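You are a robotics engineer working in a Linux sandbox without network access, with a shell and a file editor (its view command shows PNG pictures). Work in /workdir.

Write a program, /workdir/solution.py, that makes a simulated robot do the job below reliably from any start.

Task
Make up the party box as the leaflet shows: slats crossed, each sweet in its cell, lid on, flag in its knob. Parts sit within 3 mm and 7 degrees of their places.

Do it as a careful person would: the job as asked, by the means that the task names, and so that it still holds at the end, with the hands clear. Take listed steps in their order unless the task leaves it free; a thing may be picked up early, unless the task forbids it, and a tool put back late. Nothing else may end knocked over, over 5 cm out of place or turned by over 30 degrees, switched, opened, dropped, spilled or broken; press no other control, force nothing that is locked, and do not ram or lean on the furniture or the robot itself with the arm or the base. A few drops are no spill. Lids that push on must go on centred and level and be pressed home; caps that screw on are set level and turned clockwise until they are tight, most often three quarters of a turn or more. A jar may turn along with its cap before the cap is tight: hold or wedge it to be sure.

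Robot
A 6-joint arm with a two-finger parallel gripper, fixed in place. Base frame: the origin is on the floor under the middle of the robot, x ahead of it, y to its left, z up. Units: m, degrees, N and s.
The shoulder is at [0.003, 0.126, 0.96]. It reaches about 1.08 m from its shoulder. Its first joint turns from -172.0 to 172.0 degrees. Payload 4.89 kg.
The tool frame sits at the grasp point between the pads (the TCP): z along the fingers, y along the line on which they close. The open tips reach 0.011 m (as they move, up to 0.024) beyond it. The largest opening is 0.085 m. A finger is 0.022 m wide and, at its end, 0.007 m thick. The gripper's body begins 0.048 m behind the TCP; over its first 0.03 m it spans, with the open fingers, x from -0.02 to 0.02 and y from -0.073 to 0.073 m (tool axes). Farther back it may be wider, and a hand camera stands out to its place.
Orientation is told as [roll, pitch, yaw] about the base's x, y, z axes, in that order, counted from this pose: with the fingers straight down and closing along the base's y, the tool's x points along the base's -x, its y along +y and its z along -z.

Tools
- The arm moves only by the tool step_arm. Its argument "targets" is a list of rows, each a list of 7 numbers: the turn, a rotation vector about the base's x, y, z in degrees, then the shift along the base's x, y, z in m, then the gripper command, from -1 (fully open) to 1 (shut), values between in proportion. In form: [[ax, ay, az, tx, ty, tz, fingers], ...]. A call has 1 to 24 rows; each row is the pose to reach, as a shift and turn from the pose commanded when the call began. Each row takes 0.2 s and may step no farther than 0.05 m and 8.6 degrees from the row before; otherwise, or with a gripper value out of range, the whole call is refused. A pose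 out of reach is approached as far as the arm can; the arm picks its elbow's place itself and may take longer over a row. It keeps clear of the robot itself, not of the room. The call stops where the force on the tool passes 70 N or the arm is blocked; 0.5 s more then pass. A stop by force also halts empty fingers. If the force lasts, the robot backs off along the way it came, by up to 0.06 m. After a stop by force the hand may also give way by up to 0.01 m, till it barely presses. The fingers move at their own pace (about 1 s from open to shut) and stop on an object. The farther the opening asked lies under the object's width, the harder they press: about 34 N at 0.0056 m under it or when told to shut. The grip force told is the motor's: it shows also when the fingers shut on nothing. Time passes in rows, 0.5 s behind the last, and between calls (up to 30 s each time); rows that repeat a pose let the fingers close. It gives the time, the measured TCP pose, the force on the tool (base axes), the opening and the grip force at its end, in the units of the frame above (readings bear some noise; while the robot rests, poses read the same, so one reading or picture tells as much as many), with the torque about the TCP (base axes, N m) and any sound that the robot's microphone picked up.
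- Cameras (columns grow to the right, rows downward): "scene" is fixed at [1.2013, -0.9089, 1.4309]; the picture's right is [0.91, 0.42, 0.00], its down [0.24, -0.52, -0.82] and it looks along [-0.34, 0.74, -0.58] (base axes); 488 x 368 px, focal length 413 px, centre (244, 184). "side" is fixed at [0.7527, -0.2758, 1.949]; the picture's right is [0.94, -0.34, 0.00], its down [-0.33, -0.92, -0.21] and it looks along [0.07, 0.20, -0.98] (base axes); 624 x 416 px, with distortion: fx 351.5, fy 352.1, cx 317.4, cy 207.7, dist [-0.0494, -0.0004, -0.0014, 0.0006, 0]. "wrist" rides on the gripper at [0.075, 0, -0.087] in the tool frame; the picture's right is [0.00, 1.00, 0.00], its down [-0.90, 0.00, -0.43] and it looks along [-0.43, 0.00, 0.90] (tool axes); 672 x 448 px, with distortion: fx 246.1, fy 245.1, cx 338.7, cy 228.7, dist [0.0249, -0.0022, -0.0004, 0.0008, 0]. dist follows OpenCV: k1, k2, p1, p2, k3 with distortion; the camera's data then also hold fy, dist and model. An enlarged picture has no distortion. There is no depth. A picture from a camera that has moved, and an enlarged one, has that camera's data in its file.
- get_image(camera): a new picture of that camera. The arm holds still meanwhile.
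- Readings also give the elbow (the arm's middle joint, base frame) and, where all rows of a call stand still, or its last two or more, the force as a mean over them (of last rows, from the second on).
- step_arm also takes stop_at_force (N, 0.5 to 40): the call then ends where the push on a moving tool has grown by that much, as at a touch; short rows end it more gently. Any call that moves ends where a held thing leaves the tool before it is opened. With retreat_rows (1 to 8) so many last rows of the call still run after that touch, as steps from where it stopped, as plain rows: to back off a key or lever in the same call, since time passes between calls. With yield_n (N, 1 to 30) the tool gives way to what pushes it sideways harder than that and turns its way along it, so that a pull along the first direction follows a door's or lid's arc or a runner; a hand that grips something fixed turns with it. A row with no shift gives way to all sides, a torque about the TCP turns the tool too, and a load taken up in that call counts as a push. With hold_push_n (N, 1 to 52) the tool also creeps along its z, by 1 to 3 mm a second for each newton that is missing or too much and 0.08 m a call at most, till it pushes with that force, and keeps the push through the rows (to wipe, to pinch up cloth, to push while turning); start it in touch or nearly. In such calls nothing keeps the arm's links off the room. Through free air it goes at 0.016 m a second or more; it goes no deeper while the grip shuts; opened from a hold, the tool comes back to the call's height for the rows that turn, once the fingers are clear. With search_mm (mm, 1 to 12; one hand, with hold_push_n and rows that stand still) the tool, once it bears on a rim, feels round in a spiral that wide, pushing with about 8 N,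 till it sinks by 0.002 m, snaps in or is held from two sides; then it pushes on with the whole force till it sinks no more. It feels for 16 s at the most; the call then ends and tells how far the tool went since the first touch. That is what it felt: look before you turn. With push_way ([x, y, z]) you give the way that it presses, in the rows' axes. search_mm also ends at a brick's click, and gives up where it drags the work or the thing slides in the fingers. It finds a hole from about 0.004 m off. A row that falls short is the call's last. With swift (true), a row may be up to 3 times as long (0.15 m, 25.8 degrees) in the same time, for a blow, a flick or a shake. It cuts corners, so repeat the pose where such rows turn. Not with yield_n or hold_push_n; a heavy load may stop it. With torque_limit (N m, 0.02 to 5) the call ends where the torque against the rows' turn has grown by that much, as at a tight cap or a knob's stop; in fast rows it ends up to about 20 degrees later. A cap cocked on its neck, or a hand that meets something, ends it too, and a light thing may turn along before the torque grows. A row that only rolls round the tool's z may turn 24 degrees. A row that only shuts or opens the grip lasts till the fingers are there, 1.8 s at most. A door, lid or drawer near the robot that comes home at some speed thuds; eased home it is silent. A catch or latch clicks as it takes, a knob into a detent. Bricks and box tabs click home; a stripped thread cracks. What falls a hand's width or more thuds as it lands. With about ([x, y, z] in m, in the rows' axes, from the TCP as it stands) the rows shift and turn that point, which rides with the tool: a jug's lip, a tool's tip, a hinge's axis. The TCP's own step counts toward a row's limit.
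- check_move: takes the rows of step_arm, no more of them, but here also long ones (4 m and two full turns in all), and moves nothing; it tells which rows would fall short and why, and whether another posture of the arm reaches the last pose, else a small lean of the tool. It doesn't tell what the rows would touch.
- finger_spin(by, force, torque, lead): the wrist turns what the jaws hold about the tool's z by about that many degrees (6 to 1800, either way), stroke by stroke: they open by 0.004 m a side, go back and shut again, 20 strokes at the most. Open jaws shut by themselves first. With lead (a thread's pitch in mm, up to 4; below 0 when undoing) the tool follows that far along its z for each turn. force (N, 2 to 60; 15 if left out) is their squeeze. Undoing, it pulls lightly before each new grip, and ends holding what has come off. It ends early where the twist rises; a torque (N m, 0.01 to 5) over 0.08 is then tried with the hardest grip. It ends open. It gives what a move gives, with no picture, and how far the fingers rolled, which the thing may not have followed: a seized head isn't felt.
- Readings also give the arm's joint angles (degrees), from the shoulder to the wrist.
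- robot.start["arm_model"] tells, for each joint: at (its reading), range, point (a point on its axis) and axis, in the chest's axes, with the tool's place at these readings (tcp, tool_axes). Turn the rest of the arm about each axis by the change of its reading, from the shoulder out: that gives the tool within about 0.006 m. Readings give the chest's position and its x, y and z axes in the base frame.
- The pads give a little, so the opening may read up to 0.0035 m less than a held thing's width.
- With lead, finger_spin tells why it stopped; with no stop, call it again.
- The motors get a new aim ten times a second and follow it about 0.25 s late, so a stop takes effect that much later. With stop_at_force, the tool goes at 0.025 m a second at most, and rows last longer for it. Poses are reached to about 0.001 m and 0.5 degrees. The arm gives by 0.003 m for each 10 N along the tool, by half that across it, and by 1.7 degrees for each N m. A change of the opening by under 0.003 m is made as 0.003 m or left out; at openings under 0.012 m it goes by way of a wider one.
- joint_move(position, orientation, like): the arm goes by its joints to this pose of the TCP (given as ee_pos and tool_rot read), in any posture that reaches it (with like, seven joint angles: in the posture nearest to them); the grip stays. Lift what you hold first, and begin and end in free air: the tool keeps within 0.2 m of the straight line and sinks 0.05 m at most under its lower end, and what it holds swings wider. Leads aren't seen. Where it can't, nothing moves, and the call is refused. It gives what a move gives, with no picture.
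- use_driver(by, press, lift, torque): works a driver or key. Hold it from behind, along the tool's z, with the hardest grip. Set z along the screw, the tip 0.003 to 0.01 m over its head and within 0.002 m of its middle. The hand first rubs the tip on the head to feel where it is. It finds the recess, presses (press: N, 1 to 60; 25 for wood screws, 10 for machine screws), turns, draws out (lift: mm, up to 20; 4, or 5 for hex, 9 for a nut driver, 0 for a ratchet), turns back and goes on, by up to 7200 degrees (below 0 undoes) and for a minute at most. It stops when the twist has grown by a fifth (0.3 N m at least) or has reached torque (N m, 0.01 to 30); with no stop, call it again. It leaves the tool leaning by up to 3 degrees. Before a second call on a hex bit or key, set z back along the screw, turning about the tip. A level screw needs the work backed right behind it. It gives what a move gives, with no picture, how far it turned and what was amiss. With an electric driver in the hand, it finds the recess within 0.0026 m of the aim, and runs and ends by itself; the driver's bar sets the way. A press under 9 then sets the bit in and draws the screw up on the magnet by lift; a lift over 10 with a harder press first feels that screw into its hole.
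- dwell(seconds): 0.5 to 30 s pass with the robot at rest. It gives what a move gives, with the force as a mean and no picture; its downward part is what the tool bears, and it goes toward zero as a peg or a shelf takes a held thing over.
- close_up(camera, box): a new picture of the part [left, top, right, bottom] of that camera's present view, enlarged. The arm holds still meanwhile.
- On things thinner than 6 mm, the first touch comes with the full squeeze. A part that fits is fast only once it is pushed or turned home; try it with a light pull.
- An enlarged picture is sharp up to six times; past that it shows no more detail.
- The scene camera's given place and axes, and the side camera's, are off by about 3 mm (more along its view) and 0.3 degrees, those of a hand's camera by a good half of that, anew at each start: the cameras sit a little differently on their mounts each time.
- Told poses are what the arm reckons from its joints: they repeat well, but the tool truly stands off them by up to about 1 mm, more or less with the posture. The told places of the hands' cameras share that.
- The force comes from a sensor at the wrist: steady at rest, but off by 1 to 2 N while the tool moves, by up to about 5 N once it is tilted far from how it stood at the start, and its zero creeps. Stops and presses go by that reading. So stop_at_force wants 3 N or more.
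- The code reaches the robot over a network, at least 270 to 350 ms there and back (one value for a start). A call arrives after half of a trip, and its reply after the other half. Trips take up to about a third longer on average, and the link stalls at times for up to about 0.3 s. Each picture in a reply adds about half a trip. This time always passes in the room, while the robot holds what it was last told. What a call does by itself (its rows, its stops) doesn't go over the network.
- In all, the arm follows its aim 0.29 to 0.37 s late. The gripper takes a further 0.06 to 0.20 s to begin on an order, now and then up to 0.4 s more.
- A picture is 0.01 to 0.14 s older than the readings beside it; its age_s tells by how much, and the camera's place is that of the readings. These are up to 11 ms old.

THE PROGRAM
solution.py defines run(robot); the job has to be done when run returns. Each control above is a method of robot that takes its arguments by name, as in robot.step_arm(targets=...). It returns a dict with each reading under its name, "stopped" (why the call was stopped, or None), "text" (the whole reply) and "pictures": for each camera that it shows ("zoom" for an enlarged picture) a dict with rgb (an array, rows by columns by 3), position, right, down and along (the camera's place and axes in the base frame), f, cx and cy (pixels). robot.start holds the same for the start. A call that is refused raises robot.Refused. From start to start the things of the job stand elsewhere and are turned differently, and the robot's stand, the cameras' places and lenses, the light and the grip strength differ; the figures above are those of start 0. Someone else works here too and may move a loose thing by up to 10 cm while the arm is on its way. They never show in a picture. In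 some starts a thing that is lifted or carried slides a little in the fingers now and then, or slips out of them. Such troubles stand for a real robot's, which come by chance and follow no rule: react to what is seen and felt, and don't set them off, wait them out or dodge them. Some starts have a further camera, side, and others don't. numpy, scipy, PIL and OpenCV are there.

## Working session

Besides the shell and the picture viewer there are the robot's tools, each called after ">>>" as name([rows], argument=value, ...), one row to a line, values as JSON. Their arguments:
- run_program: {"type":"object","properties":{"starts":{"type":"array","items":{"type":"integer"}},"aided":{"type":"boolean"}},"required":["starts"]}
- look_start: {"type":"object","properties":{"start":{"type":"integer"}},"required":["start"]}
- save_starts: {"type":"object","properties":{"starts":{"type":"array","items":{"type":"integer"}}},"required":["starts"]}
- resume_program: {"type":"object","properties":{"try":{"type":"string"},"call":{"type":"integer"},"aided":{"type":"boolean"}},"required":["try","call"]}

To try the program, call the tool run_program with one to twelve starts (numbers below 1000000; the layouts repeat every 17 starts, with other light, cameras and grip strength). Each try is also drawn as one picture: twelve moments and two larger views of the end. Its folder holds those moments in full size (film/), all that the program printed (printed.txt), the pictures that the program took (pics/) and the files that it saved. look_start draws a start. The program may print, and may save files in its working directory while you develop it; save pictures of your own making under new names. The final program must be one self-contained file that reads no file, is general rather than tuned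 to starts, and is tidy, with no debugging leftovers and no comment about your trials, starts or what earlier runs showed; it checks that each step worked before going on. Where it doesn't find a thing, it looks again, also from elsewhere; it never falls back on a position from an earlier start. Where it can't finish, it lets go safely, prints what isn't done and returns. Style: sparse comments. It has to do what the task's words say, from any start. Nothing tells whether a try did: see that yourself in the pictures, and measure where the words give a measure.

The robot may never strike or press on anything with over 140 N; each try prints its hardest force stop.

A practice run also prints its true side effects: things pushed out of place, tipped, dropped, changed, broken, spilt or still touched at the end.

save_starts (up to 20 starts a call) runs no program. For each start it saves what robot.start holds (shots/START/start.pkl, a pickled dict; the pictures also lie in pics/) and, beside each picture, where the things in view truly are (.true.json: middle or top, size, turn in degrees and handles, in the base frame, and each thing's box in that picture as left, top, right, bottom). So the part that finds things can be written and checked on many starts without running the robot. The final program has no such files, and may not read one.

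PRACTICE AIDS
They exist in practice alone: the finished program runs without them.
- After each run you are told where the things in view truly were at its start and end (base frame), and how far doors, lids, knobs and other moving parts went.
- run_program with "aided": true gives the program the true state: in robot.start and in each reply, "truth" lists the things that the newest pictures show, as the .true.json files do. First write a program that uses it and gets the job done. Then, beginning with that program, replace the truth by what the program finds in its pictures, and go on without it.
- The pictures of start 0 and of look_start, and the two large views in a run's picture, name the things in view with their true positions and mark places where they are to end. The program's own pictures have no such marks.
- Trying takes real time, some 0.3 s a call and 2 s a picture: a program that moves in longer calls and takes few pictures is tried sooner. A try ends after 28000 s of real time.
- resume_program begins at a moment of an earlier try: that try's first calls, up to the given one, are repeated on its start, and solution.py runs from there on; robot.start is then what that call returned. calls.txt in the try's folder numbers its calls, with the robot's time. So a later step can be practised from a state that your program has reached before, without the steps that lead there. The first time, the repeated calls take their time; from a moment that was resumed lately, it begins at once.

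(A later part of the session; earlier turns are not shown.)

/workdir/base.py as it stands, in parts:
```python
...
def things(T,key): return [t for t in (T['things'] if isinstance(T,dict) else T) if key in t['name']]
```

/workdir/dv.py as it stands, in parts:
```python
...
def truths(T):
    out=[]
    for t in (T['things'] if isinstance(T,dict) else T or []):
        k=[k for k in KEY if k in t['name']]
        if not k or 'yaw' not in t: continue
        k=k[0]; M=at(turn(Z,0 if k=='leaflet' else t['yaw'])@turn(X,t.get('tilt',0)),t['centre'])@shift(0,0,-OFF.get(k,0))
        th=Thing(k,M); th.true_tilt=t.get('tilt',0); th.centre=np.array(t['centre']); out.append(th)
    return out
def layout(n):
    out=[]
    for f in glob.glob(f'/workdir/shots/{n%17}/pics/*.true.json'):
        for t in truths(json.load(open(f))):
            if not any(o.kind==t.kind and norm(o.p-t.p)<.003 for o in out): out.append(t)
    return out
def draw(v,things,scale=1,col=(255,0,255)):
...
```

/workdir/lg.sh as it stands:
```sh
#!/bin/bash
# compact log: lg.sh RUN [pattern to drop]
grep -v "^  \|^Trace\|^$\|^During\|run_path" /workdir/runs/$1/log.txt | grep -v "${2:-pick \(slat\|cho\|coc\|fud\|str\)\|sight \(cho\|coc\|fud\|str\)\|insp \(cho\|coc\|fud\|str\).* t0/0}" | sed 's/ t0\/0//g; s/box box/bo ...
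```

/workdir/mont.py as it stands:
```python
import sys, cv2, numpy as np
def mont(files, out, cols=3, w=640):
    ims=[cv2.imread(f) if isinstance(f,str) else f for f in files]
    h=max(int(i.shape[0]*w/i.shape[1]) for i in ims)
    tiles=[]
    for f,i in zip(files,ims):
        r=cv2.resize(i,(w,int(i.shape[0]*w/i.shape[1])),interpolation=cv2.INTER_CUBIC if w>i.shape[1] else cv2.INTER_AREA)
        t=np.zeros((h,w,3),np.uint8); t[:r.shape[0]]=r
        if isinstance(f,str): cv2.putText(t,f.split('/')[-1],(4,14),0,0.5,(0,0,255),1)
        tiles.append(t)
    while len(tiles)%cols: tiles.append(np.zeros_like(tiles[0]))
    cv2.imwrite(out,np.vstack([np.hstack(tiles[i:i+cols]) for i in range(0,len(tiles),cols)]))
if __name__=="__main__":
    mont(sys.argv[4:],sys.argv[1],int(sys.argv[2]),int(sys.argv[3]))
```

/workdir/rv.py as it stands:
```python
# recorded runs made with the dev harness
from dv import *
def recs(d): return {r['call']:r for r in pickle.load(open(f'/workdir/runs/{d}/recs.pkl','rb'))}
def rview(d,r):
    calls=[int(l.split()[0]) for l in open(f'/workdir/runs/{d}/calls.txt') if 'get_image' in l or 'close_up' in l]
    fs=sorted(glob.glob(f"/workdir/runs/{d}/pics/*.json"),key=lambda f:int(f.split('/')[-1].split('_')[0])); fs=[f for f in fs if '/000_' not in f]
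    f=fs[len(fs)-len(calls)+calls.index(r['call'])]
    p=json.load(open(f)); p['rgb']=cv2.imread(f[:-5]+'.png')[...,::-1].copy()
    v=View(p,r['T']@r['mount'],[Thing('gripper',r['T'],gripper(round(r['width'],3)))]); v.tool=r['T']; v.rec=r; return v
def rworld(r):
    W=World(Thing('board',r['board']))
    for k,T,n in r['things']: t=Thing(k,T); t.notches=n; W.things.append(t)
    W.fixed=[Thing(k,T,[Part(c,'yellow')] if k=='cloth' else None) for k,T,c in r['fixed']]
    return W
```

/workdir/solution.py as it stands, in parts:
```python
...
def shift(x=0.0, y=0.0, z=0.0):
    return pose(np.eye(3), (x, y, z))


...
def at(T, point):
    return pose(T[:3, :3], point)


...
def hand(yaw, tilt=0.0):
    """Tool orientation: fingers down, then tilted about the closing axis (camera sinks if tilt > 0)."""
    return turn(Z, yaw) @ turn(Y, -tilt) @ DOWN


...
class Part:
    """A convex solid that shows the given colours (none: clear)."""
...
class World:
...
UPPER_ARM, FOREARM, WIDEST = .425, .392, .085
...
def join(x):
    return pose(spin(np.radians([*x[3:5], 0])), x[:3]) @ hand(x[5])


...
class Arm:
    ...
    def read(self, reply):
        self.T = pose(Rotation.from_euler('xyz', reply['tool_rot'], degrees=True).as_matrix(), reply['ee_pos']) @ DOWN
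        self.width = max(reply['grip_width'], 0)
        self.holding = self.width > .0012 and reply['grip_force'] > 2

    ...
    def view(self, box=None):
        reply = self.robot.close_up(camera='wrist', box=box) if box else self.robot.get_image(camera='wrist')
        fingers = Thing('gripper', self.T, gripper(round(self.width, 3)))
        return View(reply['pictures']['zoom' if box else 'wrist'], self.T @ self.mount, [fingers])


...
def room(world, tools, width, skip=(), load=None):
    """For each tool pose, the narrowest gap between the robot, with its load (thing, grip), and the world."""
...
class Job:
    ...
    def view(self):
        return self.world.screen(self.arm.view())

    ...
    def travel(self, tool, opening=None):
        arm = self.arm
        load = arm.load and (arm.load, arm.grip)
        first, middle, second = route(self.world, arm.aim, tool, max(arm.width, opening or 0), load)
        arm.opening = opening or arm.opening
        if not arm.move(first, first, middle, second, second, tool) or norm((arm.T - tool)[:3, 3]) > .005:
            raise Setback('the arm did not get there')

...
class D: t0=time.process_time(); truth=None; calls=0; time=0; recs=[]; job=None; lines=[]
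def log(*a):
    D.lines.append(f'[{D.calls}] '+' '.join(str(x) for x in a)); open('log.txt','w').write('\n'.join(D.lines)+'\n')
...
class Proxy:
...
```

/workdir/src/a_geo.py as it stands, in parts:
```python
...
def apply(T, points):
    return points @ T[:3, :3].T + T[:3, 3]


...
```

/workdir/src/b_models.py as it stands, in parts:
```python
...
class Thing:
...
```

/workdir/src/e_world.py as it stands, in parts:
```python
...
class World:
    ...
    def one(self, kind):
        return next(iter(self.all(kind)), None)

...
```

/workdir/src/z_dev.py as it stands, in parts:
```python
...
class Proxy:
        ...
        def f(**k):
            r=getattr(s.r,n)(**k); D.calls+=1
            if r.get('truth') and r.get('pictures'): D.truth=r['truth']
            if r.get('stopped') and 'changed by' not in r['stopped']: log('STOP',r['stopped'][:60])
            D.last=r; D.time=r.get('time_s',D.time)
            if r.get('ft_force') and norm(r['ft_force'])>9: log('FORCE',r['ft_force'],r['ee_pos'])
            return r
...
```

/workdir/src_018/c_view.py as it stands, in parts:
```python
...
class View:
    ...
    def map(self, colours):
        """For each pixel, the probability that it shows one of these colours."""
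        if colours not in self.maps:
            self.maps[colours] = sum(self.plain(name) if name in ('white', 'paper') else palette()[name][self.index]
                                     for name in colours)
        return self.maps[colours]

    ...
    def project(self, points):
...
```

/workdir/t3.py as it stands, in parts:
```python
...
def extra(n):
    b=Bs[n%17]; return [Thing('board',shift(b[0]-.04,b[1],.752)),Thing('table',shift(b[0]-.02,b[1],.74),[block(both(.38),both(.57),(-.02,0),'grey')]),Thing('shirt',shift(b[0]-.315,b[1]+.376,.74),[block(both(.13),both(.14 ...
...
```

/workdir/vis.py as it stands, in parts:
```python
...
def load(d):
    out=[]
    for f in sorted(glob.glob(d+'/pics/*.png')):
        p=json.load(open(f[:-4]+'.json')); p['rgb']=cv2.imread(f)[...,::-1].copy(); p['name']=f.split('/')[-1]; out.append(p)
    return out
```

```bash
cd /workdir && ./lg.sh 021_start3 | tail -40; echo; ./lg.sh 021_start0 | tail -50
```

```text
[21] calib [-1.7 -0.8 -0.4] board z 0.7527 box e0.1,-0.5,0.7 y-0.0 m0.89
[26]  box e-0.0,-0.2,0.9 y-0.1 m0.89
[31]  insp slat e0.3,-0.1,0.8 y0.0 m0.89 n1.5
[31] == slat [0.76  0.205 0.765] T0 -> 0 [ 0.853 -0.13   0.77 ] yaw 0,90 c1.1 t=93
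[39]  sight slat e-0.4,-0.0,-0.2 y-0.1 m0.69 d [-0.1  0.1  0.9] -0.2 box e-0.0,-0.2,0.9 y-0.1 m0.89
[42]  lower -0.2 [-0.9, 0.8, 6.6]
[49]  box e-0.2,0.1,0.6 y-0.0 m0.89 slat e-1.2,0.1,0.1 y-0.0 m0.88 S0
[54]  insp slat e-0.2,-0.1,1.0 y0.1 m0.88 n2.3
[54] == slat [0.76  0.165 0.765] T0 -> 1 [ 0.797 -0.13   0.77 ] yaw 0,90 c1.0 t=153
[62]  sight slat e-0.1,0.5,0.2 y-0.2 m0.68 d [-0.6  0.1  1.2] -0.2 box e-0.2,0.1,0.6 y-0.0 m0.89
[65]  lower -0.1 [0.1, 0.2, 1.8]
[72]  box e0.7,0.0,0.9 y-0.0 m0.89 slat e0.7,-0.9,0.4 y-0.0 m0.88 S1
[77]  insp slat e0.0,-0.1,0.7 y0.1 t180/180 m0.88 n1.8
[77] == slat [0.76  0.285 0.765] T180 -> 2 [ 0.826 -0.102  0.77 ] yaw 0,-0 c0.6 t=211
[84] STOP stopped in row 6: the held thing left the tool; the commande
[84] SETBACK in travel it slipped out of the fingers []
[96] survey 16 leaf 0.61 | box 0.89 | lid 0.61 | flag 0.70 | slat 0.84 T145 | slat 0.77 | slat 0.76 | choc 0.80 | choc 0.78 | choc 0.73 | choc 0.66 | coco 0.77 | coco 0.64 | stra 0.78 | fudg
[96] SETBACK in survey not everything is in sight []
[108] survey 17 leaf 0.58 | box 0.89 | lid 0.61 | flag 0.69 | slat 0.84 | slat 0.82 T23 | slat 0.74 | slat 0.41 T19 | choc 0.81 | choc 0.78 | choc 0.72 | choc 0.60 | coco 0.76 | coco 0.73 | 
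[113]  box e0.1,0.2,0.8 y-0.0 m0.89 slat e-0.9,0.1,0.3 y-0.0 m0.89 S0 slat e0.1,-0.8,0.3 y-0.0 m0.88 S1
[117]  insp slat e-0.4,-2.1,3.8 y-0.0 t139/149 m0.85 n1.0
[117] == slat [0.766 0.251 0.767] T139 -> 2 [ 0.825 -0.102  0.77 ] yaw 0,-0 c0.8 t=347
[123] FORCE [-2.0, -10.7, 0.3] [0.7653, 0.2301, 0.7868]
[124] STOP stopped in row 5: the held thing left the tool; the commande
[124] SETBACK in pick it slipped out of the fingers ['slat e-0.4,-2.1,3.8 y-0.0 t139/149 m0.85']
[136] survey 16 leaf 0.59 | box 0.89 | lid 0.68 | flag 0.71 | slat 0.87 T111 | slat 0.81 | slat 0.68 | choc 0.79 | choc 0.77 | choc 0.70 | choc 0.67 | coco 0.77 | coco 0.71 | stra 0.78 | fud
[136] SETBACK in survey not everything is in sight []
[148] survey 16 leaf 0.56 | box 0.89 | lid 0.64 | flag 0.68 | slat 0.87 T75 | slat 0.82 | slat 0.75 | choc 0.81 | choc 0.80 | choc 0.73 | choc 0.68 | coco 0.77 | coco 0.70 | stra 0.83 | fudg
[152]  box e0.2,0.3,0.6 y-0.1 m0.89 slat e-0.8,0.2,0.1 y-0.1 m0.87 S0 slat e0.2,-0.7,0.1 y-0.1 m0.88 S1
[157]  insp slat e-1.2,1.6,2.3 y-0.5 t77/113 m0.86 n0.0
[157] == slat [0.765 0.264 0.76 ] T77 -> edge [ 0.616 -0.51   0.757] yaw 1,-90 tilt -2,0 c11.6 t=476
[166]  lower 0.6 [0.3, 0.1, 0.5]
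[178]  insp slat e0.3,0.2,-0.3 y-0.1 t158/156 m0.84 n0.6
[178] == slat [ 0.618 -0.505  0.752] T158 -> 2 [ 0.825 -0.102  0.77 ] yaw -90,-0 c3.3 t=535
[186]  sight slat e0.2,0.8,-0.9 y-0.1 t180/180 m0.70 d [-0.3  0.   0.1] -0.2 box e0.2,0.3,0.6 y-0.1 m0.89
[189]  lower -0.7 [-2.8, 1.7, 7.5]
[196]  box e0.5,-0.2,0.8 y-0.0 m0.89 slat e-0.5,-0.2,0.3 y-0.0 t180/180 m0.86 S2
[196] SETBACK in advance no slat in sight []
[196] Traceback (most recent call last):
[196] END [0, 1, 2] t 579.0 cpu 113

[342] == fudge [0.754 0.017 0.769] T0 -> 11 [ 0.826 -0.075  0.797] yaw 95,90 c0.8 t=883
[352]  lower -0.5 [0.9, -0.9, 0.2]
[361]  box e0.2,0.6,-0.3 y0.1 m0.84 fudge e-0.0,-0.7,1.4 m0.68 off11:-0.2,-1.3,1.2 TRUE 0.0,0.0,-0.5
[366]  box e0.4,0.2,0.9 y-0.0 m0.84 slat e-1.6,0.2,0.4 y-0.0 m0.67 S0 slat e0.3,0.2,0.4 y-0.0 t180/180 m0.71 S3 slat e0.4,0.2,0.4 y-0.0 t180/180 m0.70 S2 slat e-0.6,0.2,0.4 y-0.0 m0.73 S1 ch
[371]  insp lid e-0.2,-0.3,0.5 y0.2 m0.71 
[371] == lid [ 0.764 -0.491  0.752] T0 -> 13 [ 0.826 -0.131  0.758] yaw -138,-135 c-3.2 t=950
[377]  pick lid e-0.2,-0.3,0.5 y0.2 m0.71 w 0.0236 20.0
[379]  sight lid e-0.6,-0.6,0.1 y-0.4 t1/0 m0.74 d [-0.3 -0.2  0.5] -0.7 box e0.4,0.2,0.9 y-0.0 m0.84
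[381]  lower -1.0 [-1.2, 0.4, 4.8]
[388]  box e0.1,0.2,0.9 y-0.1 m0.84 lid e0.1,0.2,0.2 y-0.1 m0.75 off13:0.0,-0.0,-0.6 TRUE 0.0,0.0,0.0
[393]  insp flag e0.1,0.1,0.4 y-0.5 t8/7 m0.72 
[393] == flag [ 0.71  -0.288  0.752] T8 -> 14 [ 0.826 -0.131  0.807] yaw -91,-90 tilt -8,0 c0.4 t=1003
[399]  pick flag e0.1,0.1,0.4 y-0.5 t8/7 m0.72 w 0.0043 30.5
[401]  sight flag e-0.4,1.9,-0.5 y0.2 t0/1 m0.52 d [ 1.7 -0.  -0.1] 0.3 lid e-0.0,0.3,0.2 y-0.1 m0.59
[403]  lower 15.3 [-0.1, -0.1, -0.1]
[406]  sight flag e-0.4,1.2,0.5 y-0.0 t0/2 m0.48 d [ 0.5  0.  -0.3] 0.3 lid e-0.4,-0.5,0.2 y-0.1 m0.61
[408]  lower 16.8 [0.7, 0.6, 0.6]
[411]  sight flag e-0.4,2.5,0.9 y-0.1 t0/2 m0.50 d [ 0.6 -0.  -0.3] 0.3 lid e-0.4,-0.4,0.2 y-0.1 m0.62
[413]  lower 16.3 [0.4, 0.0, 0.3]
[416]  sight flag e-0.4,2.5,1.5 y0.2 t7/6 m0.43 d [ 0.   0.  -0.6] -0.5 box m0.84
[417]  lower 13.0 [0.7, -0.6, 0.7]
[419] SETBACK in carry_out the flag does not go in []
[430] survey 17 slat 0.67 | slat 0.71 | slat 0.70 | slat 0.73 | choc 0.76 | choc 0.76 | choc 0.67 | choc 0.70 | coco 0.45 | coco 0.44 | stra 0.61 | fudg 0.61 | fudg 0.63 | leaf 0.60 | box 0.
[435]  box e0.3,-1.2,1.0 y0.0 m0.84 lid e0.3,-0.2,0.5 y0.0 m0.74 off13:0.0,-0.0,-0.5 TRUE 0.0,-1.0,0.0
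[440]  insp flag e0.0,-2.3,0.5 y-0.2 t11/7 m0.54 
[440] == flag [ 0.709 -0.297  0.753] T11 -> 14 [ 0.826 -0.132  0.807] yaw -91,-90 tilt 11,0 c0.0 t=1109
[446]  pick flag e0.0,-2.3,0.5 y-0.2 t11/7 m0.54 w 0.0043 30.5
[448]  sight flag e-0.1,0.7,1.1 y0.1 t1/5 m0.46 d [ 3.1 -0.  -1.2] 1.1 lid e-0.2,-0.6,0.5 y0.0 m0.60
[450]  lower 14.9 [-0.2, -0.8, -0.4]
[453]  sight flag e0.3,2.8,2.7 y0.1 t1/4 m0.48 d [ 2.8 -0.  -1.6] 1.1 lid e-0.4,-0.5,0.4 y0.0 m0.60
[455]  lower 1.8 [-0.2, -0.7, 0.8]
[462]  box e-0.8,-1.1,1.0 y0.0 m0.84 flag e-0.5,-1.4,0.3 y0.5 t3/5 m0.60 off14:-0.5,-5.2,-0.6 TRUE 1.0,-4.0,0.0
[462] == flag [ 0.825 -0.137  0.807] T3 -> 14 [ 0.825 -0.132  0.807] yaw 89,90 tilt -1,0 c0.2 t=1153
[464] SETBACK in pick the flag has moved ['flag e-0.5,-1.4,0.3 y0.5 t3/5 m0.60']
[476] survey 17 slat 0.67 | slat 0.71 | slat 0.70 | slat 0.73 | choc 0.76 | choc 0.76 | choc 0.67 | choc 0.70 | coco 0.45 | coco 0.44 | stra 0.61 | fudg 0.61 | fudg 0.63 | leaf 0.62 | box 0.
[481]  box e-0.6,-1.1,0.8 y0.0 m0.84 lid e-0.6,-0.1,0.8 y0.0 m0.60 S13 flag e-0.5,-0.9,-0.7 y0.3 t4/5 m0.59 off14:-1.2,-2.3,-1.4 TRUE 1.0,-4.0,0.0
[481] == flag [ 0.824 -0.134  0.806] T4 -> 14 [ 0.825 -0.132  0.807] yaw 89,90 tilt 2,0 c0.1 t=1198
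[487]  pick flag e-0.5,-0.9,-0.7 y0.3 t4/5 m0.59 w 0.0043 30.7
[489]  sight flag e0.2,-1.9,-0.2 y0.2 t1/2 m0.58 d [ 1.4 -0.  -0.8] 0.7 lid e-0.2,0.1,0.8 y-0.0 m0.61
[491]  lower 17.2 [-0.2, -0.6, 1.2]
[494]  sight flag e-0.4,-2.3,-0.0 y-0.3 t0/3 m0.56 d [ 0.3  0.  -0.2] 0.2 lid e-0.0,-0.1,0.7 y0.0 m0.62
[496]  lower 17.4 [0.2, -0.6, 1.3]
[499]  sight flag e-0.2,-2.3,0.1 y0.2 t0/3 m0.56 d [ 0.1  0.  -0.1] 0.1 lid e-0.1,-0.1,0.7 y-0.0 m0.63
[501]  lower 17.5 [0.1, -0.7, 1.4]
[504]  sight flag e-0.5,-2.0,-0.6 y0.1 t4/6 m0.56 d [-0.1  0.   0.1] -0.0 box e-0.6,-1.1,0.8 y0.0 m0.84
[505]  lower 1.3 [-0.5, -0.4, 0.4]
[507] SETBACK in carry_out the flag does not go in []
[519] survey 17 slat 0.67 | slat 0.71 | slat 0.70 | slat 0.73 | choc 0.76 | choc 0.76 | choc 0.67 | choc 0.70 | coco 0.45 | coco 0.44 | stra 0.61 | fudg 0.61 | fudg 0.63 | leaf 0.59 | box 0.
[524]  box e-1.2,0.0,0.2 y0.0 m0.84 lid e-0.2,0.0,0.3 y0.0 m0.62 off13:0.0,-0.0,0.1 TRUE -1.0,0.0,0.0 flag e-0.0,-1.2,-1.0 y0.2 t5/4 m0.66 off14:-1.0,-1.3,-1.0 TRUE 1.0,2.0,0.0
[525] END [0, 1, 2, 3, 4, 5, 6, 7, 8, 9, 10, 11, 12, 13, 14] t 1294.0 cpu 138
```

```bash
cd /workdir && ./lg.sh 021_start10 | tail -60; cat dv.py; ls runs/021_start0 runs/021_start0/pics | head -40; ls shots | head -50
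```

```text
[290] == centre coconut
[292]  lower 0.3 [-0.8, 0.2, -0.6]
[300]  box e-0.6,-1.2,0.6 y-0.0 m0.87 cocon e-0.1,-0.3,-0.0 m0.64 off9:0.5,-0.2,-0.1 TRUE 0.0,-1.0,0.5
[305] == strawberry [0.743 0.288 0.758] T0 -> 10 [ 0.777 -0.181  0.798] yaw -100,-90 c0.9 t=763
[315]  lower 0.4 [-0.4, 0.2, -1.2]
[324]  box e-0.2,-0.8,0.6 y-0.0 m0.87 straw e0.4,-0.2,0.6 m0.73 off10:-0.4,-0.4,0.5 TRUE -1.0,-1.0,0.5
[329] == fudge [0.698 0.074 0.77 ] T0 -> 11 [ 0.778 -0.125  0.798] yaw -80,-90 c0.9 t=817
[339]  lower 0.2 [-0.9, 0.3, -1.4]
[348]  box e-0.1,-0.5,0.2 y-0.0 m0.87 fudge e0.0,-0.3,1.5 m0.66 off11:0.1,0.2,0.7 TRUE 0.0,0.0,-0.5
[353] == fudge [ 0.723 -0.037  0.77 ] T0 -> 12 [ 0.778 -0.237  0.797] yaw -80,-90 c0.9 t=869
[363]  lower 0.7 [-0.5, 0.0, -1.3]
[372]  box e0.4,-1.0,0.4 y0.2 m0.87 fudge e0.4,-0.0,1.8 m0.67 off12:-0.2,-0.1,0.9 TRUE 0.0,-1.0,-0.5
[377]  box e0.6,-0.8,1.1 y0.1 m0.87 slat e0.7,-0.8,0.6 y0.1 t180/180 m0.71 S3 slat e0.6,-1.8,0.6 y0.1 t180/180 m0.70 S2 slat e0.6,-0.8,0.6 y0.1 m0.65 S0 slat e0.6,0.1,0.6 y0.1 m0.76 S1 choco
[382]  insp lid e-0.0,-0.5,1.0 y-0.1 m0.71 
[382] == lid [ 0.654 -0.543  0.753] T0 -> 13 [ 0.779 -0.181  0.759] yaw 24,-15 c-3.0 t=938
[388]  pick lid e-0.0,-0.5,1.0 y-0.1 m0.71 w 0.024 20.1
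[390] SETBACK in sight the box has moved []
[392]  sight lid e0.3,-1.1,-0.6 y-0.1 m0.72 d [-0.3 -0.  -0.1] 0.0 box m0.87
[393]  lower -0.7 [-1.2, 1.5, 0.4]
[407] survey 17 leaf 0.59 | box 0.87 | lid 0.68 | flag 0.74 | slat 0.72 | slat 0.72 | slat 0.70 | slat 0.67 | choc 0.83 | choc 0.79 | choc 0.79 | choc 0.79 | coco 0.54 | coco 0.52 | stra 0.7
[412]  box e0.7,-0.7,1.1 y0.2 m0.87 slat e0.6,-1.7,0.6 y0.2 t180/180 m0.68 S2 slat e0.8,-0.7,0.6 y0.2 t180/180 m0.74 S3 slat e0.7,0.2,0.6 y0.2 m0.76 S1 slat e0.7,-0.6,0.6 y0.2 m0.68 S0 choco
[417]  insp lid e-0.7,-0.4,1.0 y-0.1 m0.72 
[417] == lid [ 0.654 -0.542  0.753] T0 -> 13 [ 0.779 -0.181  0.759] yaw -126,-165 c-3.1 t=1047
[423]  pick lid e-0.7,-0.4,1.0 y-0.1 m0.72 w 0.024 20.4
[425]  sight lid e0.3,0.3,-0.4 y-0.2 t1/1 m0.70 d [ 0.4 -0.1  0.6] -0.6 box e0.7,-0.7,1.1 y0.2 m0.87
[427]  lower -1.1 [-1.9, 1.1, 3.9]
[434]  box e0.3,-0.9,1.1 y0.4 m0.87 lid e0.3,-0.9,0.3 y0.4 m0.76 off13:0.0,-0.0,-0.8 TRUE 0.0,0.0,0.0
[439]  insp flag e2.5,-0.7,0.3 y-0.5 t8/7 m0.82 
[439] == flag [ 0.665 -0.34   0.752] T8 -> 14 [ 0.778 -0.181  0.808] yaw -91,-90 tilt -7,0 c0.5 t=1100
[445] STOP stopped in row 6: the held thing left the tool; the commande
[445] SETBACK in pick it slipped out of the fingers ['flag e2.5,-0.7,0.3 y-0.5 t8/7 m0.82']
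[456] survey 17 slat 0.68 | slat 0.74 | slat 0.76 | slat 0.68 | choc 0.68 | choc 0.71 | choc 0.74 | choc 0.75 | coco 0.52 | coco 0.52 | stra 0.62 | fudg 0.60 | fudg 0.61 | leaf 0.61 | box 0.
[461]  box e0.5,-0.7,1.0 y0.4 m0.87 lid e0.5,-0.7,0.0 y0.5 m0.77 off13:-0.0,0.0,-0.9 TRUE 0.0,0.0,0.0
[466]  insp flag e0.0,-0.5,1.3 y-0.1 t103/103 m0.86 
[471]  insp leafl e1.2,6.3,0.6 y0.5 m0.42 
[471] == leaflet [ 0.46  -0.174  0.741] T0 -> None [ 0.399 -0.67   0.744] yaw -90,-90 c1.0 t=1181
[477]  pick leafl e1.2,6.3,0.6 y0.5 m0.42 w 0.0027 30.0
[479]  lower -1.6 [-0.3, 1.2, -3.9]
[486]  insp leafl e1.2,-5.7,0.7 y0.5 m0.52 
[491]  insp flag e-0.3,-0.2,1.5 y-0.1 t104/103 m0.85 
[491] == flag [ 0.662 -0.342  0.775] T104 -> 14 [ 0.778 -0.181  0.807] yaw -115,0 tilt -24,80 c12.3 t=1232
[497]  pick flag e-0.3,-0.2,1.5 y-0.1 t104/103 m0.85 w 0.0381 19.2
[500]  sight flag e-3.8,-0.6,-0.1 y-0.5 t0/5 m0.72 d [ 0.  -0.3  0. ] -0.1 lid e-0.2,-1.1,-0.0 y0.4 m0.60
[502]  lower 17.4 [1.0, 4.4, -0.6]
[505]  sight flag e-4.7,-0.3,-0.4 y-0.6 t0/5 m0.74 d [-0.1 -0.1 -0. ] -0.1 lid e0.6,-0.8,-0.0 y0.4 m0.58
[507]  lower 17.4 [1.0, 4.9, -1.1]
[510]  sight flag e-4.6,-1.0,-0.4 y-0.5 t0/4 m0.74 d [0.  0.1 0. ] -0.1 lid e0.2,-0.8,-0.1 y0.2 m0.60
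[512]  lower 17.3 [0.9, 4.8, -1.0]
[516]  sight flag e-0.3,-1.3,0.5 y0.3 t104/100 m0.81 d [-2.1  0.5  3.5] -0.3 box m0.87
[517]  lower -1.0 [1.2, 1.4, -0.3]
[519] SETBACK in carry_out the flag does not go in []
[531] survey 17 slat 0.68 | slat 0.74 | slat 0.76 | slat 0.68 | choc 0.68 | choc 0.71 | choc 0.74 | choc 0.75 | coco 0.52 | coco 0.52 | stra 0.62 | fudg 0.60 | fudg 0.61 | leaf 0.49 | box 0.
[536]  box e0.5,-0.6,1.4 y0.6 m0.87 lid e0.5,-0.6,0.2 y0.6 m0.75 off13:-0.0,0.0,-1.2 TRUE 0.0,0.0,0.0
[541]  insp flag e-0.1,0.2,1.1 y-0.5 t103/103 m0.85 
[541] == flag [ 0.663 -0.341  0.774] T103 -> 14 [ 0.778 -0.181  0.808] yaw -115,1 tilt -23,80 c12.3 t=1350
[547]  pick flag e-0.1,0.2,1.1 y-0.5 t103/103 m0.85 w 0.0381 18.9
[548] STOP stopped in row 20: the held thing left the tool; the command
[548] SETBACK in travel it slipped out of the fingers []
[548] Traceback (most recent call last):
[548] END [0, 1, 2, 3, 4, 5, 6, 7, 8, 9, 10, 11, 12, 13] t 1368.3 cpu 124
# dev helpers: load the sources and recorded pictures
import pickle,glob,json,sys,time
src=''.join(open(f).read() for f in sorted(glob.glob('/workdir/src/[a-y]_*.py')))
exec(compile(src,'core','exec'))
from mont import mont
np.set_printoptions(precision=4,suppress=True,linewidth=200)
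Bs={0:(.825,-.13),1:(.825,-.18),2:(.875,-.23),3:(.825,-.13),4:(.825,-.23),5:(.775,-.23),6:(.875,-.18),7:(.875,-.13),8:(.875,-.23),9:(.875,-.13),10:(.775,-.18),11:(.925,-.13),12:(.925,-.13),13:(.925,-.08),14:(.875,-.18),15:(.825,-.28),16:(.875,-.23)}
def shots(d): return pickle.load(open(f'/workdir/runs/{d}/shots.pkl','rb'))
def oldview(s,mount=None):
    T=pose(s['R'],s['p']); v=View(s,T@(MOUNT if mount is None else mount),[Thing('gripper',T,gripper(round(s['w'],4)))]); v.tool=T; v.tag=s['tag']; v.truth=s.get('truth'); return v
KEY={'slat':'slat','chocolate':'chocolate','coconut':'coconut','strawberry':'strawberry','fudge':'fudge','lid':'lid','flag':'flag','leaflet':'leaflet','box':'box'}
OFF={'lid':.0335,'flag':.0425,'box':.016,'leaflet':.133}
def truths(T):
    out=[]
    for t in (T['things'] if isinstance(T,dict) else T or []):
        k=[k for k in KEY if k in t['name']]
        if not k or 'yaw' not in t: continue
        k=k[0]; M=at(turn(Z,0 if k=='leaflet' else t['yaw'])@turn(X,t.get('tilt',0)),t['centre'])@shift(0,0,-OFF.get(k,0))
        th=Thing(k,M); th.true_tilt=t.get('tilt',0); th.centre=np.array(t['centre']); out.append(th)
    return out
def layout(n):
    out=[]
    for f in glob.glob(f'/workdir/shots/{n%17}/pics/*.true.json'):
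        for t in truths(json.load(open(f))):
            if not any(o.kind==t.kind and norm(o.p-t.p)<.003 for o in out): out.append(t)
    return out
def draw(v,things,scale=1,col=(255,0,255)):
    im=cv2.resize(v.rgb[...,::-1].copy(),None,fx=scale,fy=scale,interpolation=cv2.INTER_CUBIC)
    for t in things:
        eye=apply(inv(t.T),v.eye)
        for part in t.parts:
            P,N=part.outline(eye,3/v.f[0]/scale)
            for q in (v.project(apply(t.T,P))+.5)*scale-.5:
                if abs(q).max()<1e4: cv2.circle(im,(int(round(q[0])),int(round(q[1]))),1 if scale>1 else 0,col,-1)
    return im
def mount_of(d):
    S=[s for s in shots(d) if s['tag']=='fb']
    if not S: return MOUNT,0
    v=oldview(S[0]); return calibrated(v,v.tool)
def delta(T,T0): return np.r_[(T[:3,3]-T0[:3,3])*1000,np.degrees(cv2.Rodrigues((T@inv(T0))[:3,:3])[0].T[0])].round(2)
def scene_of(d):
    p=json.load(open(f'/workdir/{d}/pics/000_scene.json')); p['rgb']=cv2.imread(f'/workdir/{d}/pics/000_scene.png')[...,::-1].copy(); return View(p)
def compare(W,L,n):
    L=[t for t in L if t.kind!='box']+[Thing('box',shift(*Bs[n%17],.752))]
    for t in W.things:
        c=[o for o in L if o.kind==t.kind]
        o=min(c,key=lambda o:norm(o.p-t.p)) if c else t
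        print(f'{t.kind[:5]} {((t.p-o.p)*1000).round(0)} tilt {t.tilt:.0f}/{getattr(o,"true_tilt",0)} m {t.match:.2f}',end=' | ')
    print()
COLS={n:c[len(c)//2] for n,*c in SHADES[::-1]}; COLS.update(white=(255,255,255),fudge=(255,120,0),dark=(110,0,110),yellow=(255,255,0),red=(255,0,0),blue=(0,0,255),orange=(0,255,255))
def cls(v): return np.clip(sum(v.map((n,))[...,None]*np.array(c[::-1]) for n,c in COLS.items()),0,255).astype(np.uint8)
def crop(v,im,p,size=.035,out=110):
    q=v.project(p); h=int(size*v.f[0]/norm(p-v.eye)*1.1)+2
    if not(0<=q[0]<672 and 0<=q[1]<448): return np.zeros((out,out,3),np.uint8)
    return cv2.resize(cv2.getRectSubPix(im,(2*h,2*h),tuple(map(float,q))),(out,out),interpolation=cv2.INTER_CUBIC)
runs/021_start0:
calls.txt
film
film.png
log.txt
pics
printed.txt
recs.pkl
solution.py

runs/021_start0/pics:
000_scene.json
000_scene.png
000_side.json
000_side.png
000_wrist.json
000_wrist.png
002_scene.json
002_scene.png
004_wrist.json
004_wrist.png
007_wrist.json
007_wrist.png
009_wrist.json
009_wrist.png
012_wrist.json
012_wrist.png
016_wrist.json
016_wrist.png
019_wrist.json
019_wrist.png
020_zoom.json
020_zoom.png
022_wrist.json
022_wrist.png
026_wrist.json
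026_wrist.png
028_wrist.json
028_wrist.png
033_wrist.json
0
1
10
11
12
13
14
15
16
2
3
4
5
6
7
8
9
```

```bash
cd /workdir && cat > t18.py <<'E'
from rv import *
d='021_start0'; R=recs(d); print([c for c in R if c>385])
ims=[]
for c in (391,393,395,401,406,448):
    if c not in R: continue
    r=R[c]; v=rview(d,r); W=rworld(r)
    ims.append(v.rgb[...,::-1])
cv2.imwrite('m1.png',np.vstack([np.hstack(ims[:2]),np.hstack(ims[2:4])]))
E
python t18.py
```

```text
[388, 390, 393, 395, 401, 406, 411, 416, 422, 424, 426, 428, 430, 432, 435, 437, 440, 442, 448, 453, 459, 462, 464, 467, 469, 471, 473, 476, 478, 481, 483, 489, 494, 499, 504, 510, 512, 514, 516, 519, 521, 524]
```

View /workdir/m1.png

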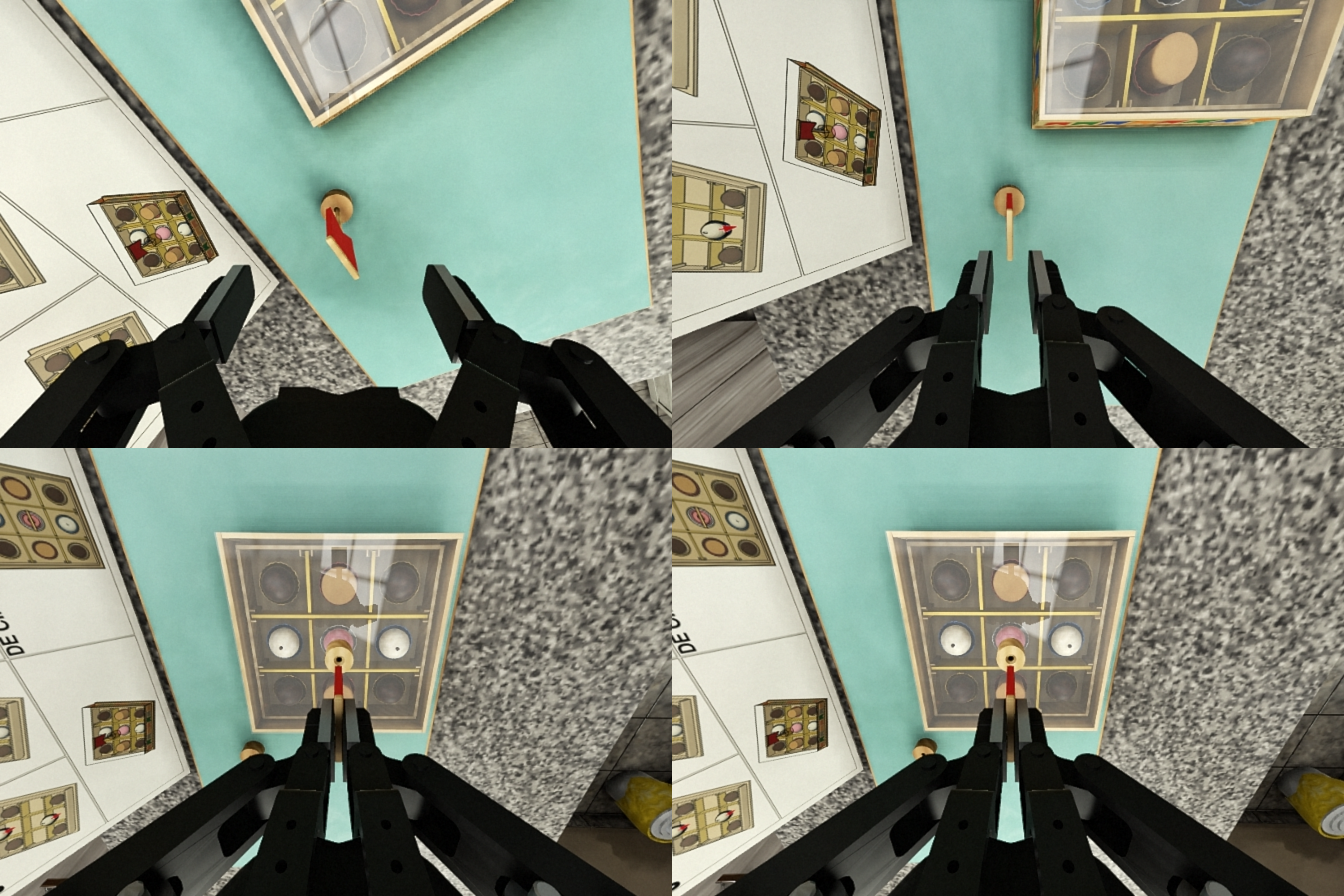

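```bash
cd /workdir && grep -h -o "flag e[^ ]* y[^ ]* t[^ ]* m[^ ]* off14[^ ]* *T*R*U*E* *[^ ]*" runs/*/log.txt | tail -30; python - <<'E'
from dv import *
for n in range(17):
    L=layout(n); f=[t for t in L if t.kind=='flag']
    p=json.load(open(f'shots/{n}/pics/000_scene.json'))
    print(n,[(t.centre,t.true_tilt) for t in f],np.round(p['position'],2),round(p['f']),p.get('dist') is not None, cv2.imread(f'shots/{n}/pics/000_scene.png').shape)
E
cat > t18.py <<'E'
from rv import *
ims=[]
for d,cs,after in (('021_start10',(436,439),441),('021_start0',(390,393),395),('021_start0',(437,440),442),('021_start0',(459,462),464)):
    R=recs(d); W=rworld(R[after]); f=W.one('flag'); row=[]
    for c in cs:
        v=rview(d,R[c]); p=apply(f.T,f.middle); q=v.project(p); im=draw(v,[f],4)
        row.append(cv2.getRectSubPix(im,(330,400),tuple(map(float,q*4))))
    ims.append(np.hstack(row))
cv2.imwrite('m1.png',np.vstack([np.hstack(ims[:2]),np.hstack(ims[2:4])]))
E
python t18.py
```

```text
flag e-0.5,-1.4,0.3 y0.5 t3/5 m0.60 off14:-0.5,-5.2,-0.6 TRUE 1.0,-4.0,0.0
flag e-0.5,-0.9,-0.7 y0.3 t4/5 m0.59 off14:-1.2,-2.3,-1.4 TRUE 1.0,-4.0,0.0
flag e-0.0,-1.2,-1.0 y0.2 t5/4 m0.66 off14:-1.0,-1.3,-1.0 TRUE 1.0,2.0,0.0
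0 [(array([ 0.71 , -0.293,  0.794]), 3)] [ 1.2  -0.91  1.43] 413 False (368, 488, 3)
1 [(array([ 0.71 , -0.342,  0.794]), 3)] [1.16 0.53 1.51] 407 False (368, 488, 3)
2 [(array([ 0.76 , -0.392,  0.794]), 3)] [ 1.34 -0.76  1.56] 378 False (368, 488, 3)
3 [(array([ 0.71 , -0.293,  0.794]), 3)] [1.29 0.47 1.54] 492 False (368, 488, 3)
4 [(array([ 0.71 , -0.393,  0.794]), 3)] [1.08 0.38 1.66] 424 False (368, 488, 3)
5 [(array([ 0.66 , -0.393,  0.794]), 3)] [ 1.04 -0.96  1.48] 365 False (368, 488, 3)
6 [(array([ 0.76 , -0.342,  0.794]), 3)] [ 1.45 -0.85  1.83] 506 False (368, 488, 3)
7 [(array([ 0.76 , -0.292,  0.794]), 3)] [ 1.4  -0.83  1.93] 494 False (368, 488, 3)
8 [(array([ 0.76 , -0.393,  0.794]), 3)] [ 1.09 -0.7   1.71] 305 False (368, 488, 3)
9 [(array([ 0.76 , -0.292,  0.794]), 3)] [ 1.26 -0.54  1.68] 369 False (368, 488, 3)
10 [(array([ 0.66 , -0.342,  0.794]), 3)] [1.32 0.4  1.49] 484 False (368, 488, 3)
11 [(array([ 0.81 , -0.292,  0.794]), 3)] [1.36 0.38 1.56] 404 False (368, 488, 3)
12 [(array([ 0.81 , -0.292,  0.794]), 3)] [1.12 0.62 1.44] 423 False (368, 488, 3)
13 [(array([ 0.81 , -0.242,  0.794]), 3)] [ 1.32 -0.66  1.49] 361 False (368, 488, 3)
14 [(array([ 0.76 , -0.342,  0.794]), 3)] [ 1.31 -0.9   1.4 ] 372 False (368, 488, 3)
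15 [(array([ 0.71 , -0.442,  0.794]), 3)] [ 1.38 -0.89  1.44] 423 False (368, 488, 3)
16 [(array([ 0.76 , -0.393,  0.794]), 3)] [1.35 0.37 1.61] 403 False (368, 488, 3)
```

View /workdir/m1.png

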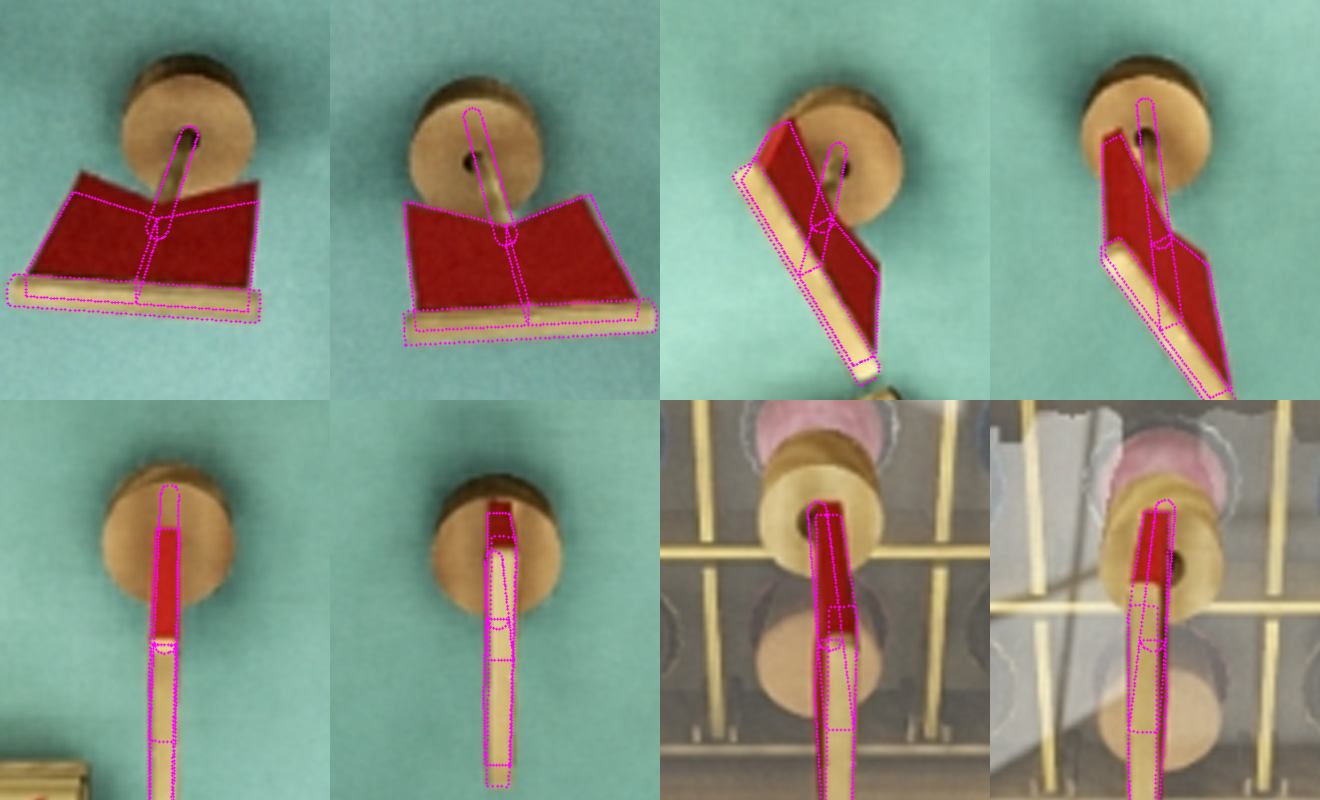

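```bash
cd /workdir && cat > t18.py <<'E'
from rv import *
ims=[]
for d,cs in (('021_start0',(401,448,489)),('021_start10',(500,))):
  R=recs(d)
  print([(c,[ (t.true_tilt,t.centre) for t in truths(R[c]['truth']) if t.kind=='flag']) for c in list(R)[:9]])
  for c in cs:
    r=R[c]; v=rview(d,r); f=Thing('flag',r['T']@r['grip']); q=v.project(apply(f.T,f.middle)); im=draw(v,[f],5)
    ims.append(cv2.getRectSubPix(im,(330 if d[-2:]=='t0' else 560,760),tuple(map(float,q*5))))
cv2.imwrite('m1.png',np.hstack(ims))
E
python t18.py
```

```text
[(4, [(3, array([ 0.71 , -0.293,  0.794]))]), (6, [(3, array([ 0.71 , -0.293,  0.794]))]), (8, [(3, array([ 0.71 , -0.293,  0.794]))]), (10, [(3, array([ 0.71 , -0.293,  0.794]))]), (13, [(3, array([ 0.71 , -0.293,  0.794]))]), (15, [(3, array([ 0.71 , -0.293,  0.794]))]), (16, [(3, array([ 0.71 , -0.293,  0.794]))]), (18, [(3, array([ 0.71 , -0.293,  0.794]))]), (21, [(3, array([ 0.71 , -0.293,  0.794]))])]
[(4, [(3, array([ 0.66 , -0.342,  0.794]))]), (6, [(3, array([ 0.66 , -0.342,  0.794]))]), (8, [(3, array([ 0.66 , -0.342,  0.794]))]), (10, [(3, array([ 0.66 , -0.342,  0.794]))]), (13, [(3, array([ 0.66 , -0.342,  0.794]))]), (15, [(3, array([ 0.66 , -0.342,  0.794]))]), (16, [(3, array([ 0.66 , -0.342,  0.794]))]), (18, [(3, array([ 0.66 , -0.342,  0.794]))]), (21, [(3, array([ 0.66 , -0.342,  0.794]))])]
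```

View /workdir/m1.png

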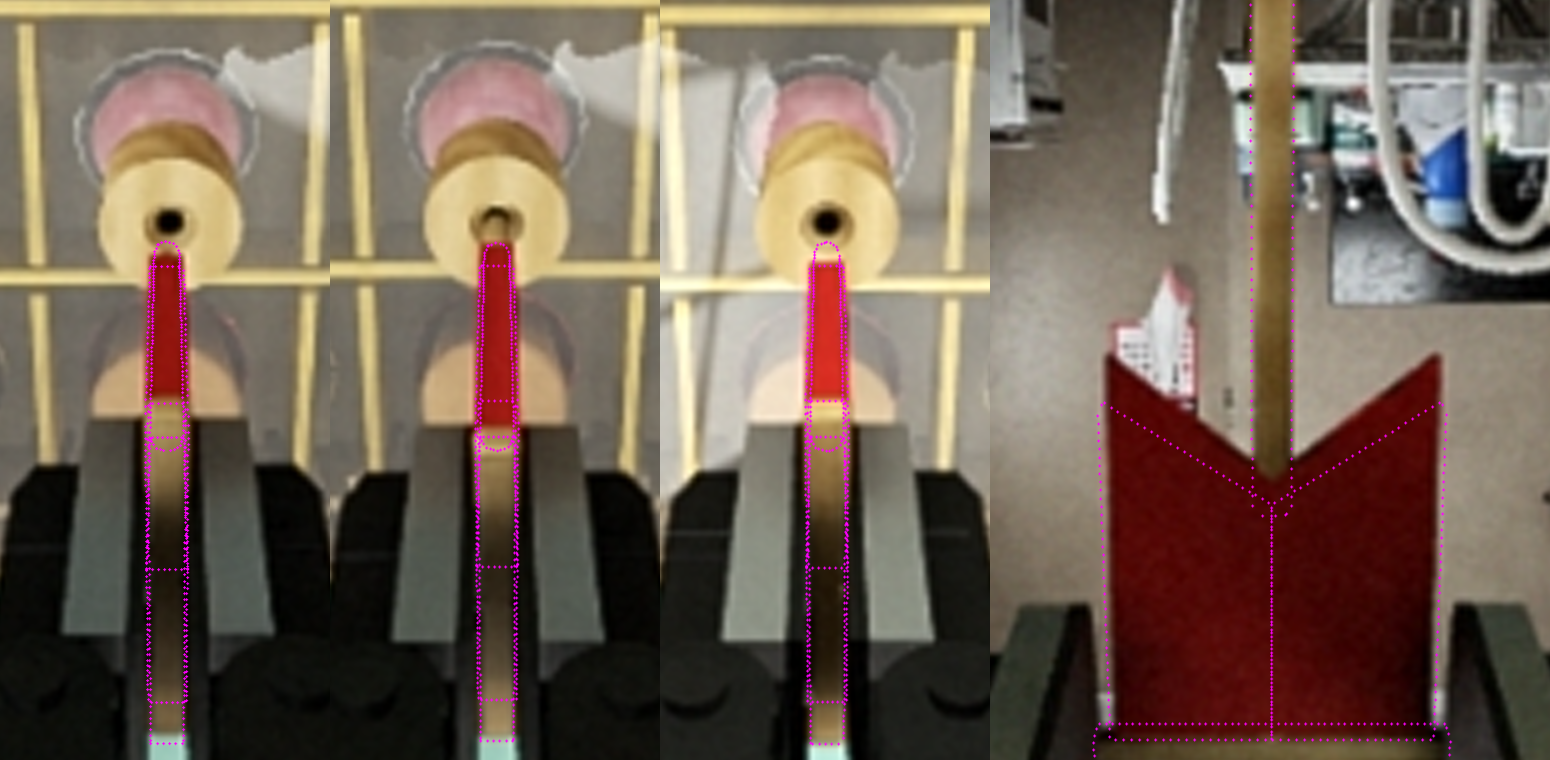

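```bash
cd /workdir && python - <<'E'
from rv import *
R=recs('021_start0'); o=None
for c,r in R.items():
    t=[ (t.true_tilt,tuple(t.centre)) for t in truths(r['truth']) if t.kind=='flag']
    if t and t!=o and c<400: print(c,t); o=t
E
cat > res.py <<'E'
# res.py RUN CALL [extra.py]: builds solution.py that starts with the world recorded at/before that call
import sys,pickle,base64,glob
run,call=sys.argv[1],int(sys.argv[2])
R=[r for r in pickle.load(open(f'/workdir/runs/{run}/recs.pkl','rb')) if r['call']<=call][-1]
print('state of call',R['call'])
src=''.join(open(f).read() for f in sorted(glob.glob('/workdir/src/*.py')))
src+=f'''
import base64
R0=pickle.loads(base64.b64decode({base64.b64encode(pickle.dumps(R))!r}))
_init2=Job.__init__
def init2(s,r):
    _init2(s,r); W=s.world=World(Thing('board',R0['board'])); W.done=set(R0['done']); s.home=R0['home']; s.arm.mount=R0['mount']; s.surveys=1; s.reviewed=13 in W.done
    for k,T,n in R0['things']: t=Thing(k,T); t.notches=n; t.match=.7; W.things.append(t)
    W.fixed=[Thing(k,T,[Part(c,'yellow')] if k=='cloth' else None) for k,T,c in R0['fixed']]
    D.truth=R0['truth']; D.calls={call}
Job.__init__=init2
_survey=Job.survey
def survey2(s):
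    if getattr(s,'once',0): return _survey(s)
    s.once=1
Job.survey=survey2
'''
for f in sys.argv[3:]: src+=open(f).read()
open('/workdir/solution.py','w').write(src)
E
cat > x2.py <<'E'
def run(robot):
    J=Job(Proxy(robot)); A=J.arm; W=J.world; f=W.one('flag'); out=[]
    try:
        p=apply(f.T,f.middle)
        for yaw in range(-180,180,30):
            for tilt in (-10,25,40):
                # camera looks straight at the flag from 0.15 m
                R=hand(yaw,tilt); cam=at(R@A.mount,p)@shift(0,.02,-.16); tool=cam@inv(A.mount)
                if room(W,tool[None],WIDEST)[0]<.008: continue
                try: J.travel(tool,WIDEST)
                except Setback: continue
                v=A.view([int(x) for x in (338-135,198-90,338+135,198+90)])
                out.append(dict(pic=D.last['pictures']['zoom'],T=A.T,mount=A.mount)); log(yaw,tilt)
    except Exception: log(traceback.format_exc())
    pickle.dump(out,open('flag.pkl','wb'))
E
python res.py 021_start0 388 x2.py && python -c "import runpy; runpy.run_path('solution.py')"
```

```text
4 [(3, (np.float64(0.71), np.float64(-0.293), np.float64(0.794)))]
68 [(4, (np.float64(0.71), np.float64(-0.293), np.float64(0.794)))]
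152 [(5, (np.float64(0.71), np.float64(-0.293), np.float64(0.794)))]
184 [(6, (np.float64(0.71), np.float64(-0.294), np.float64(0.794)))]
230 [(7, (np.float64(0.71), np.float64(-0.294), np.float64(0.794)))]
state of call 388
```

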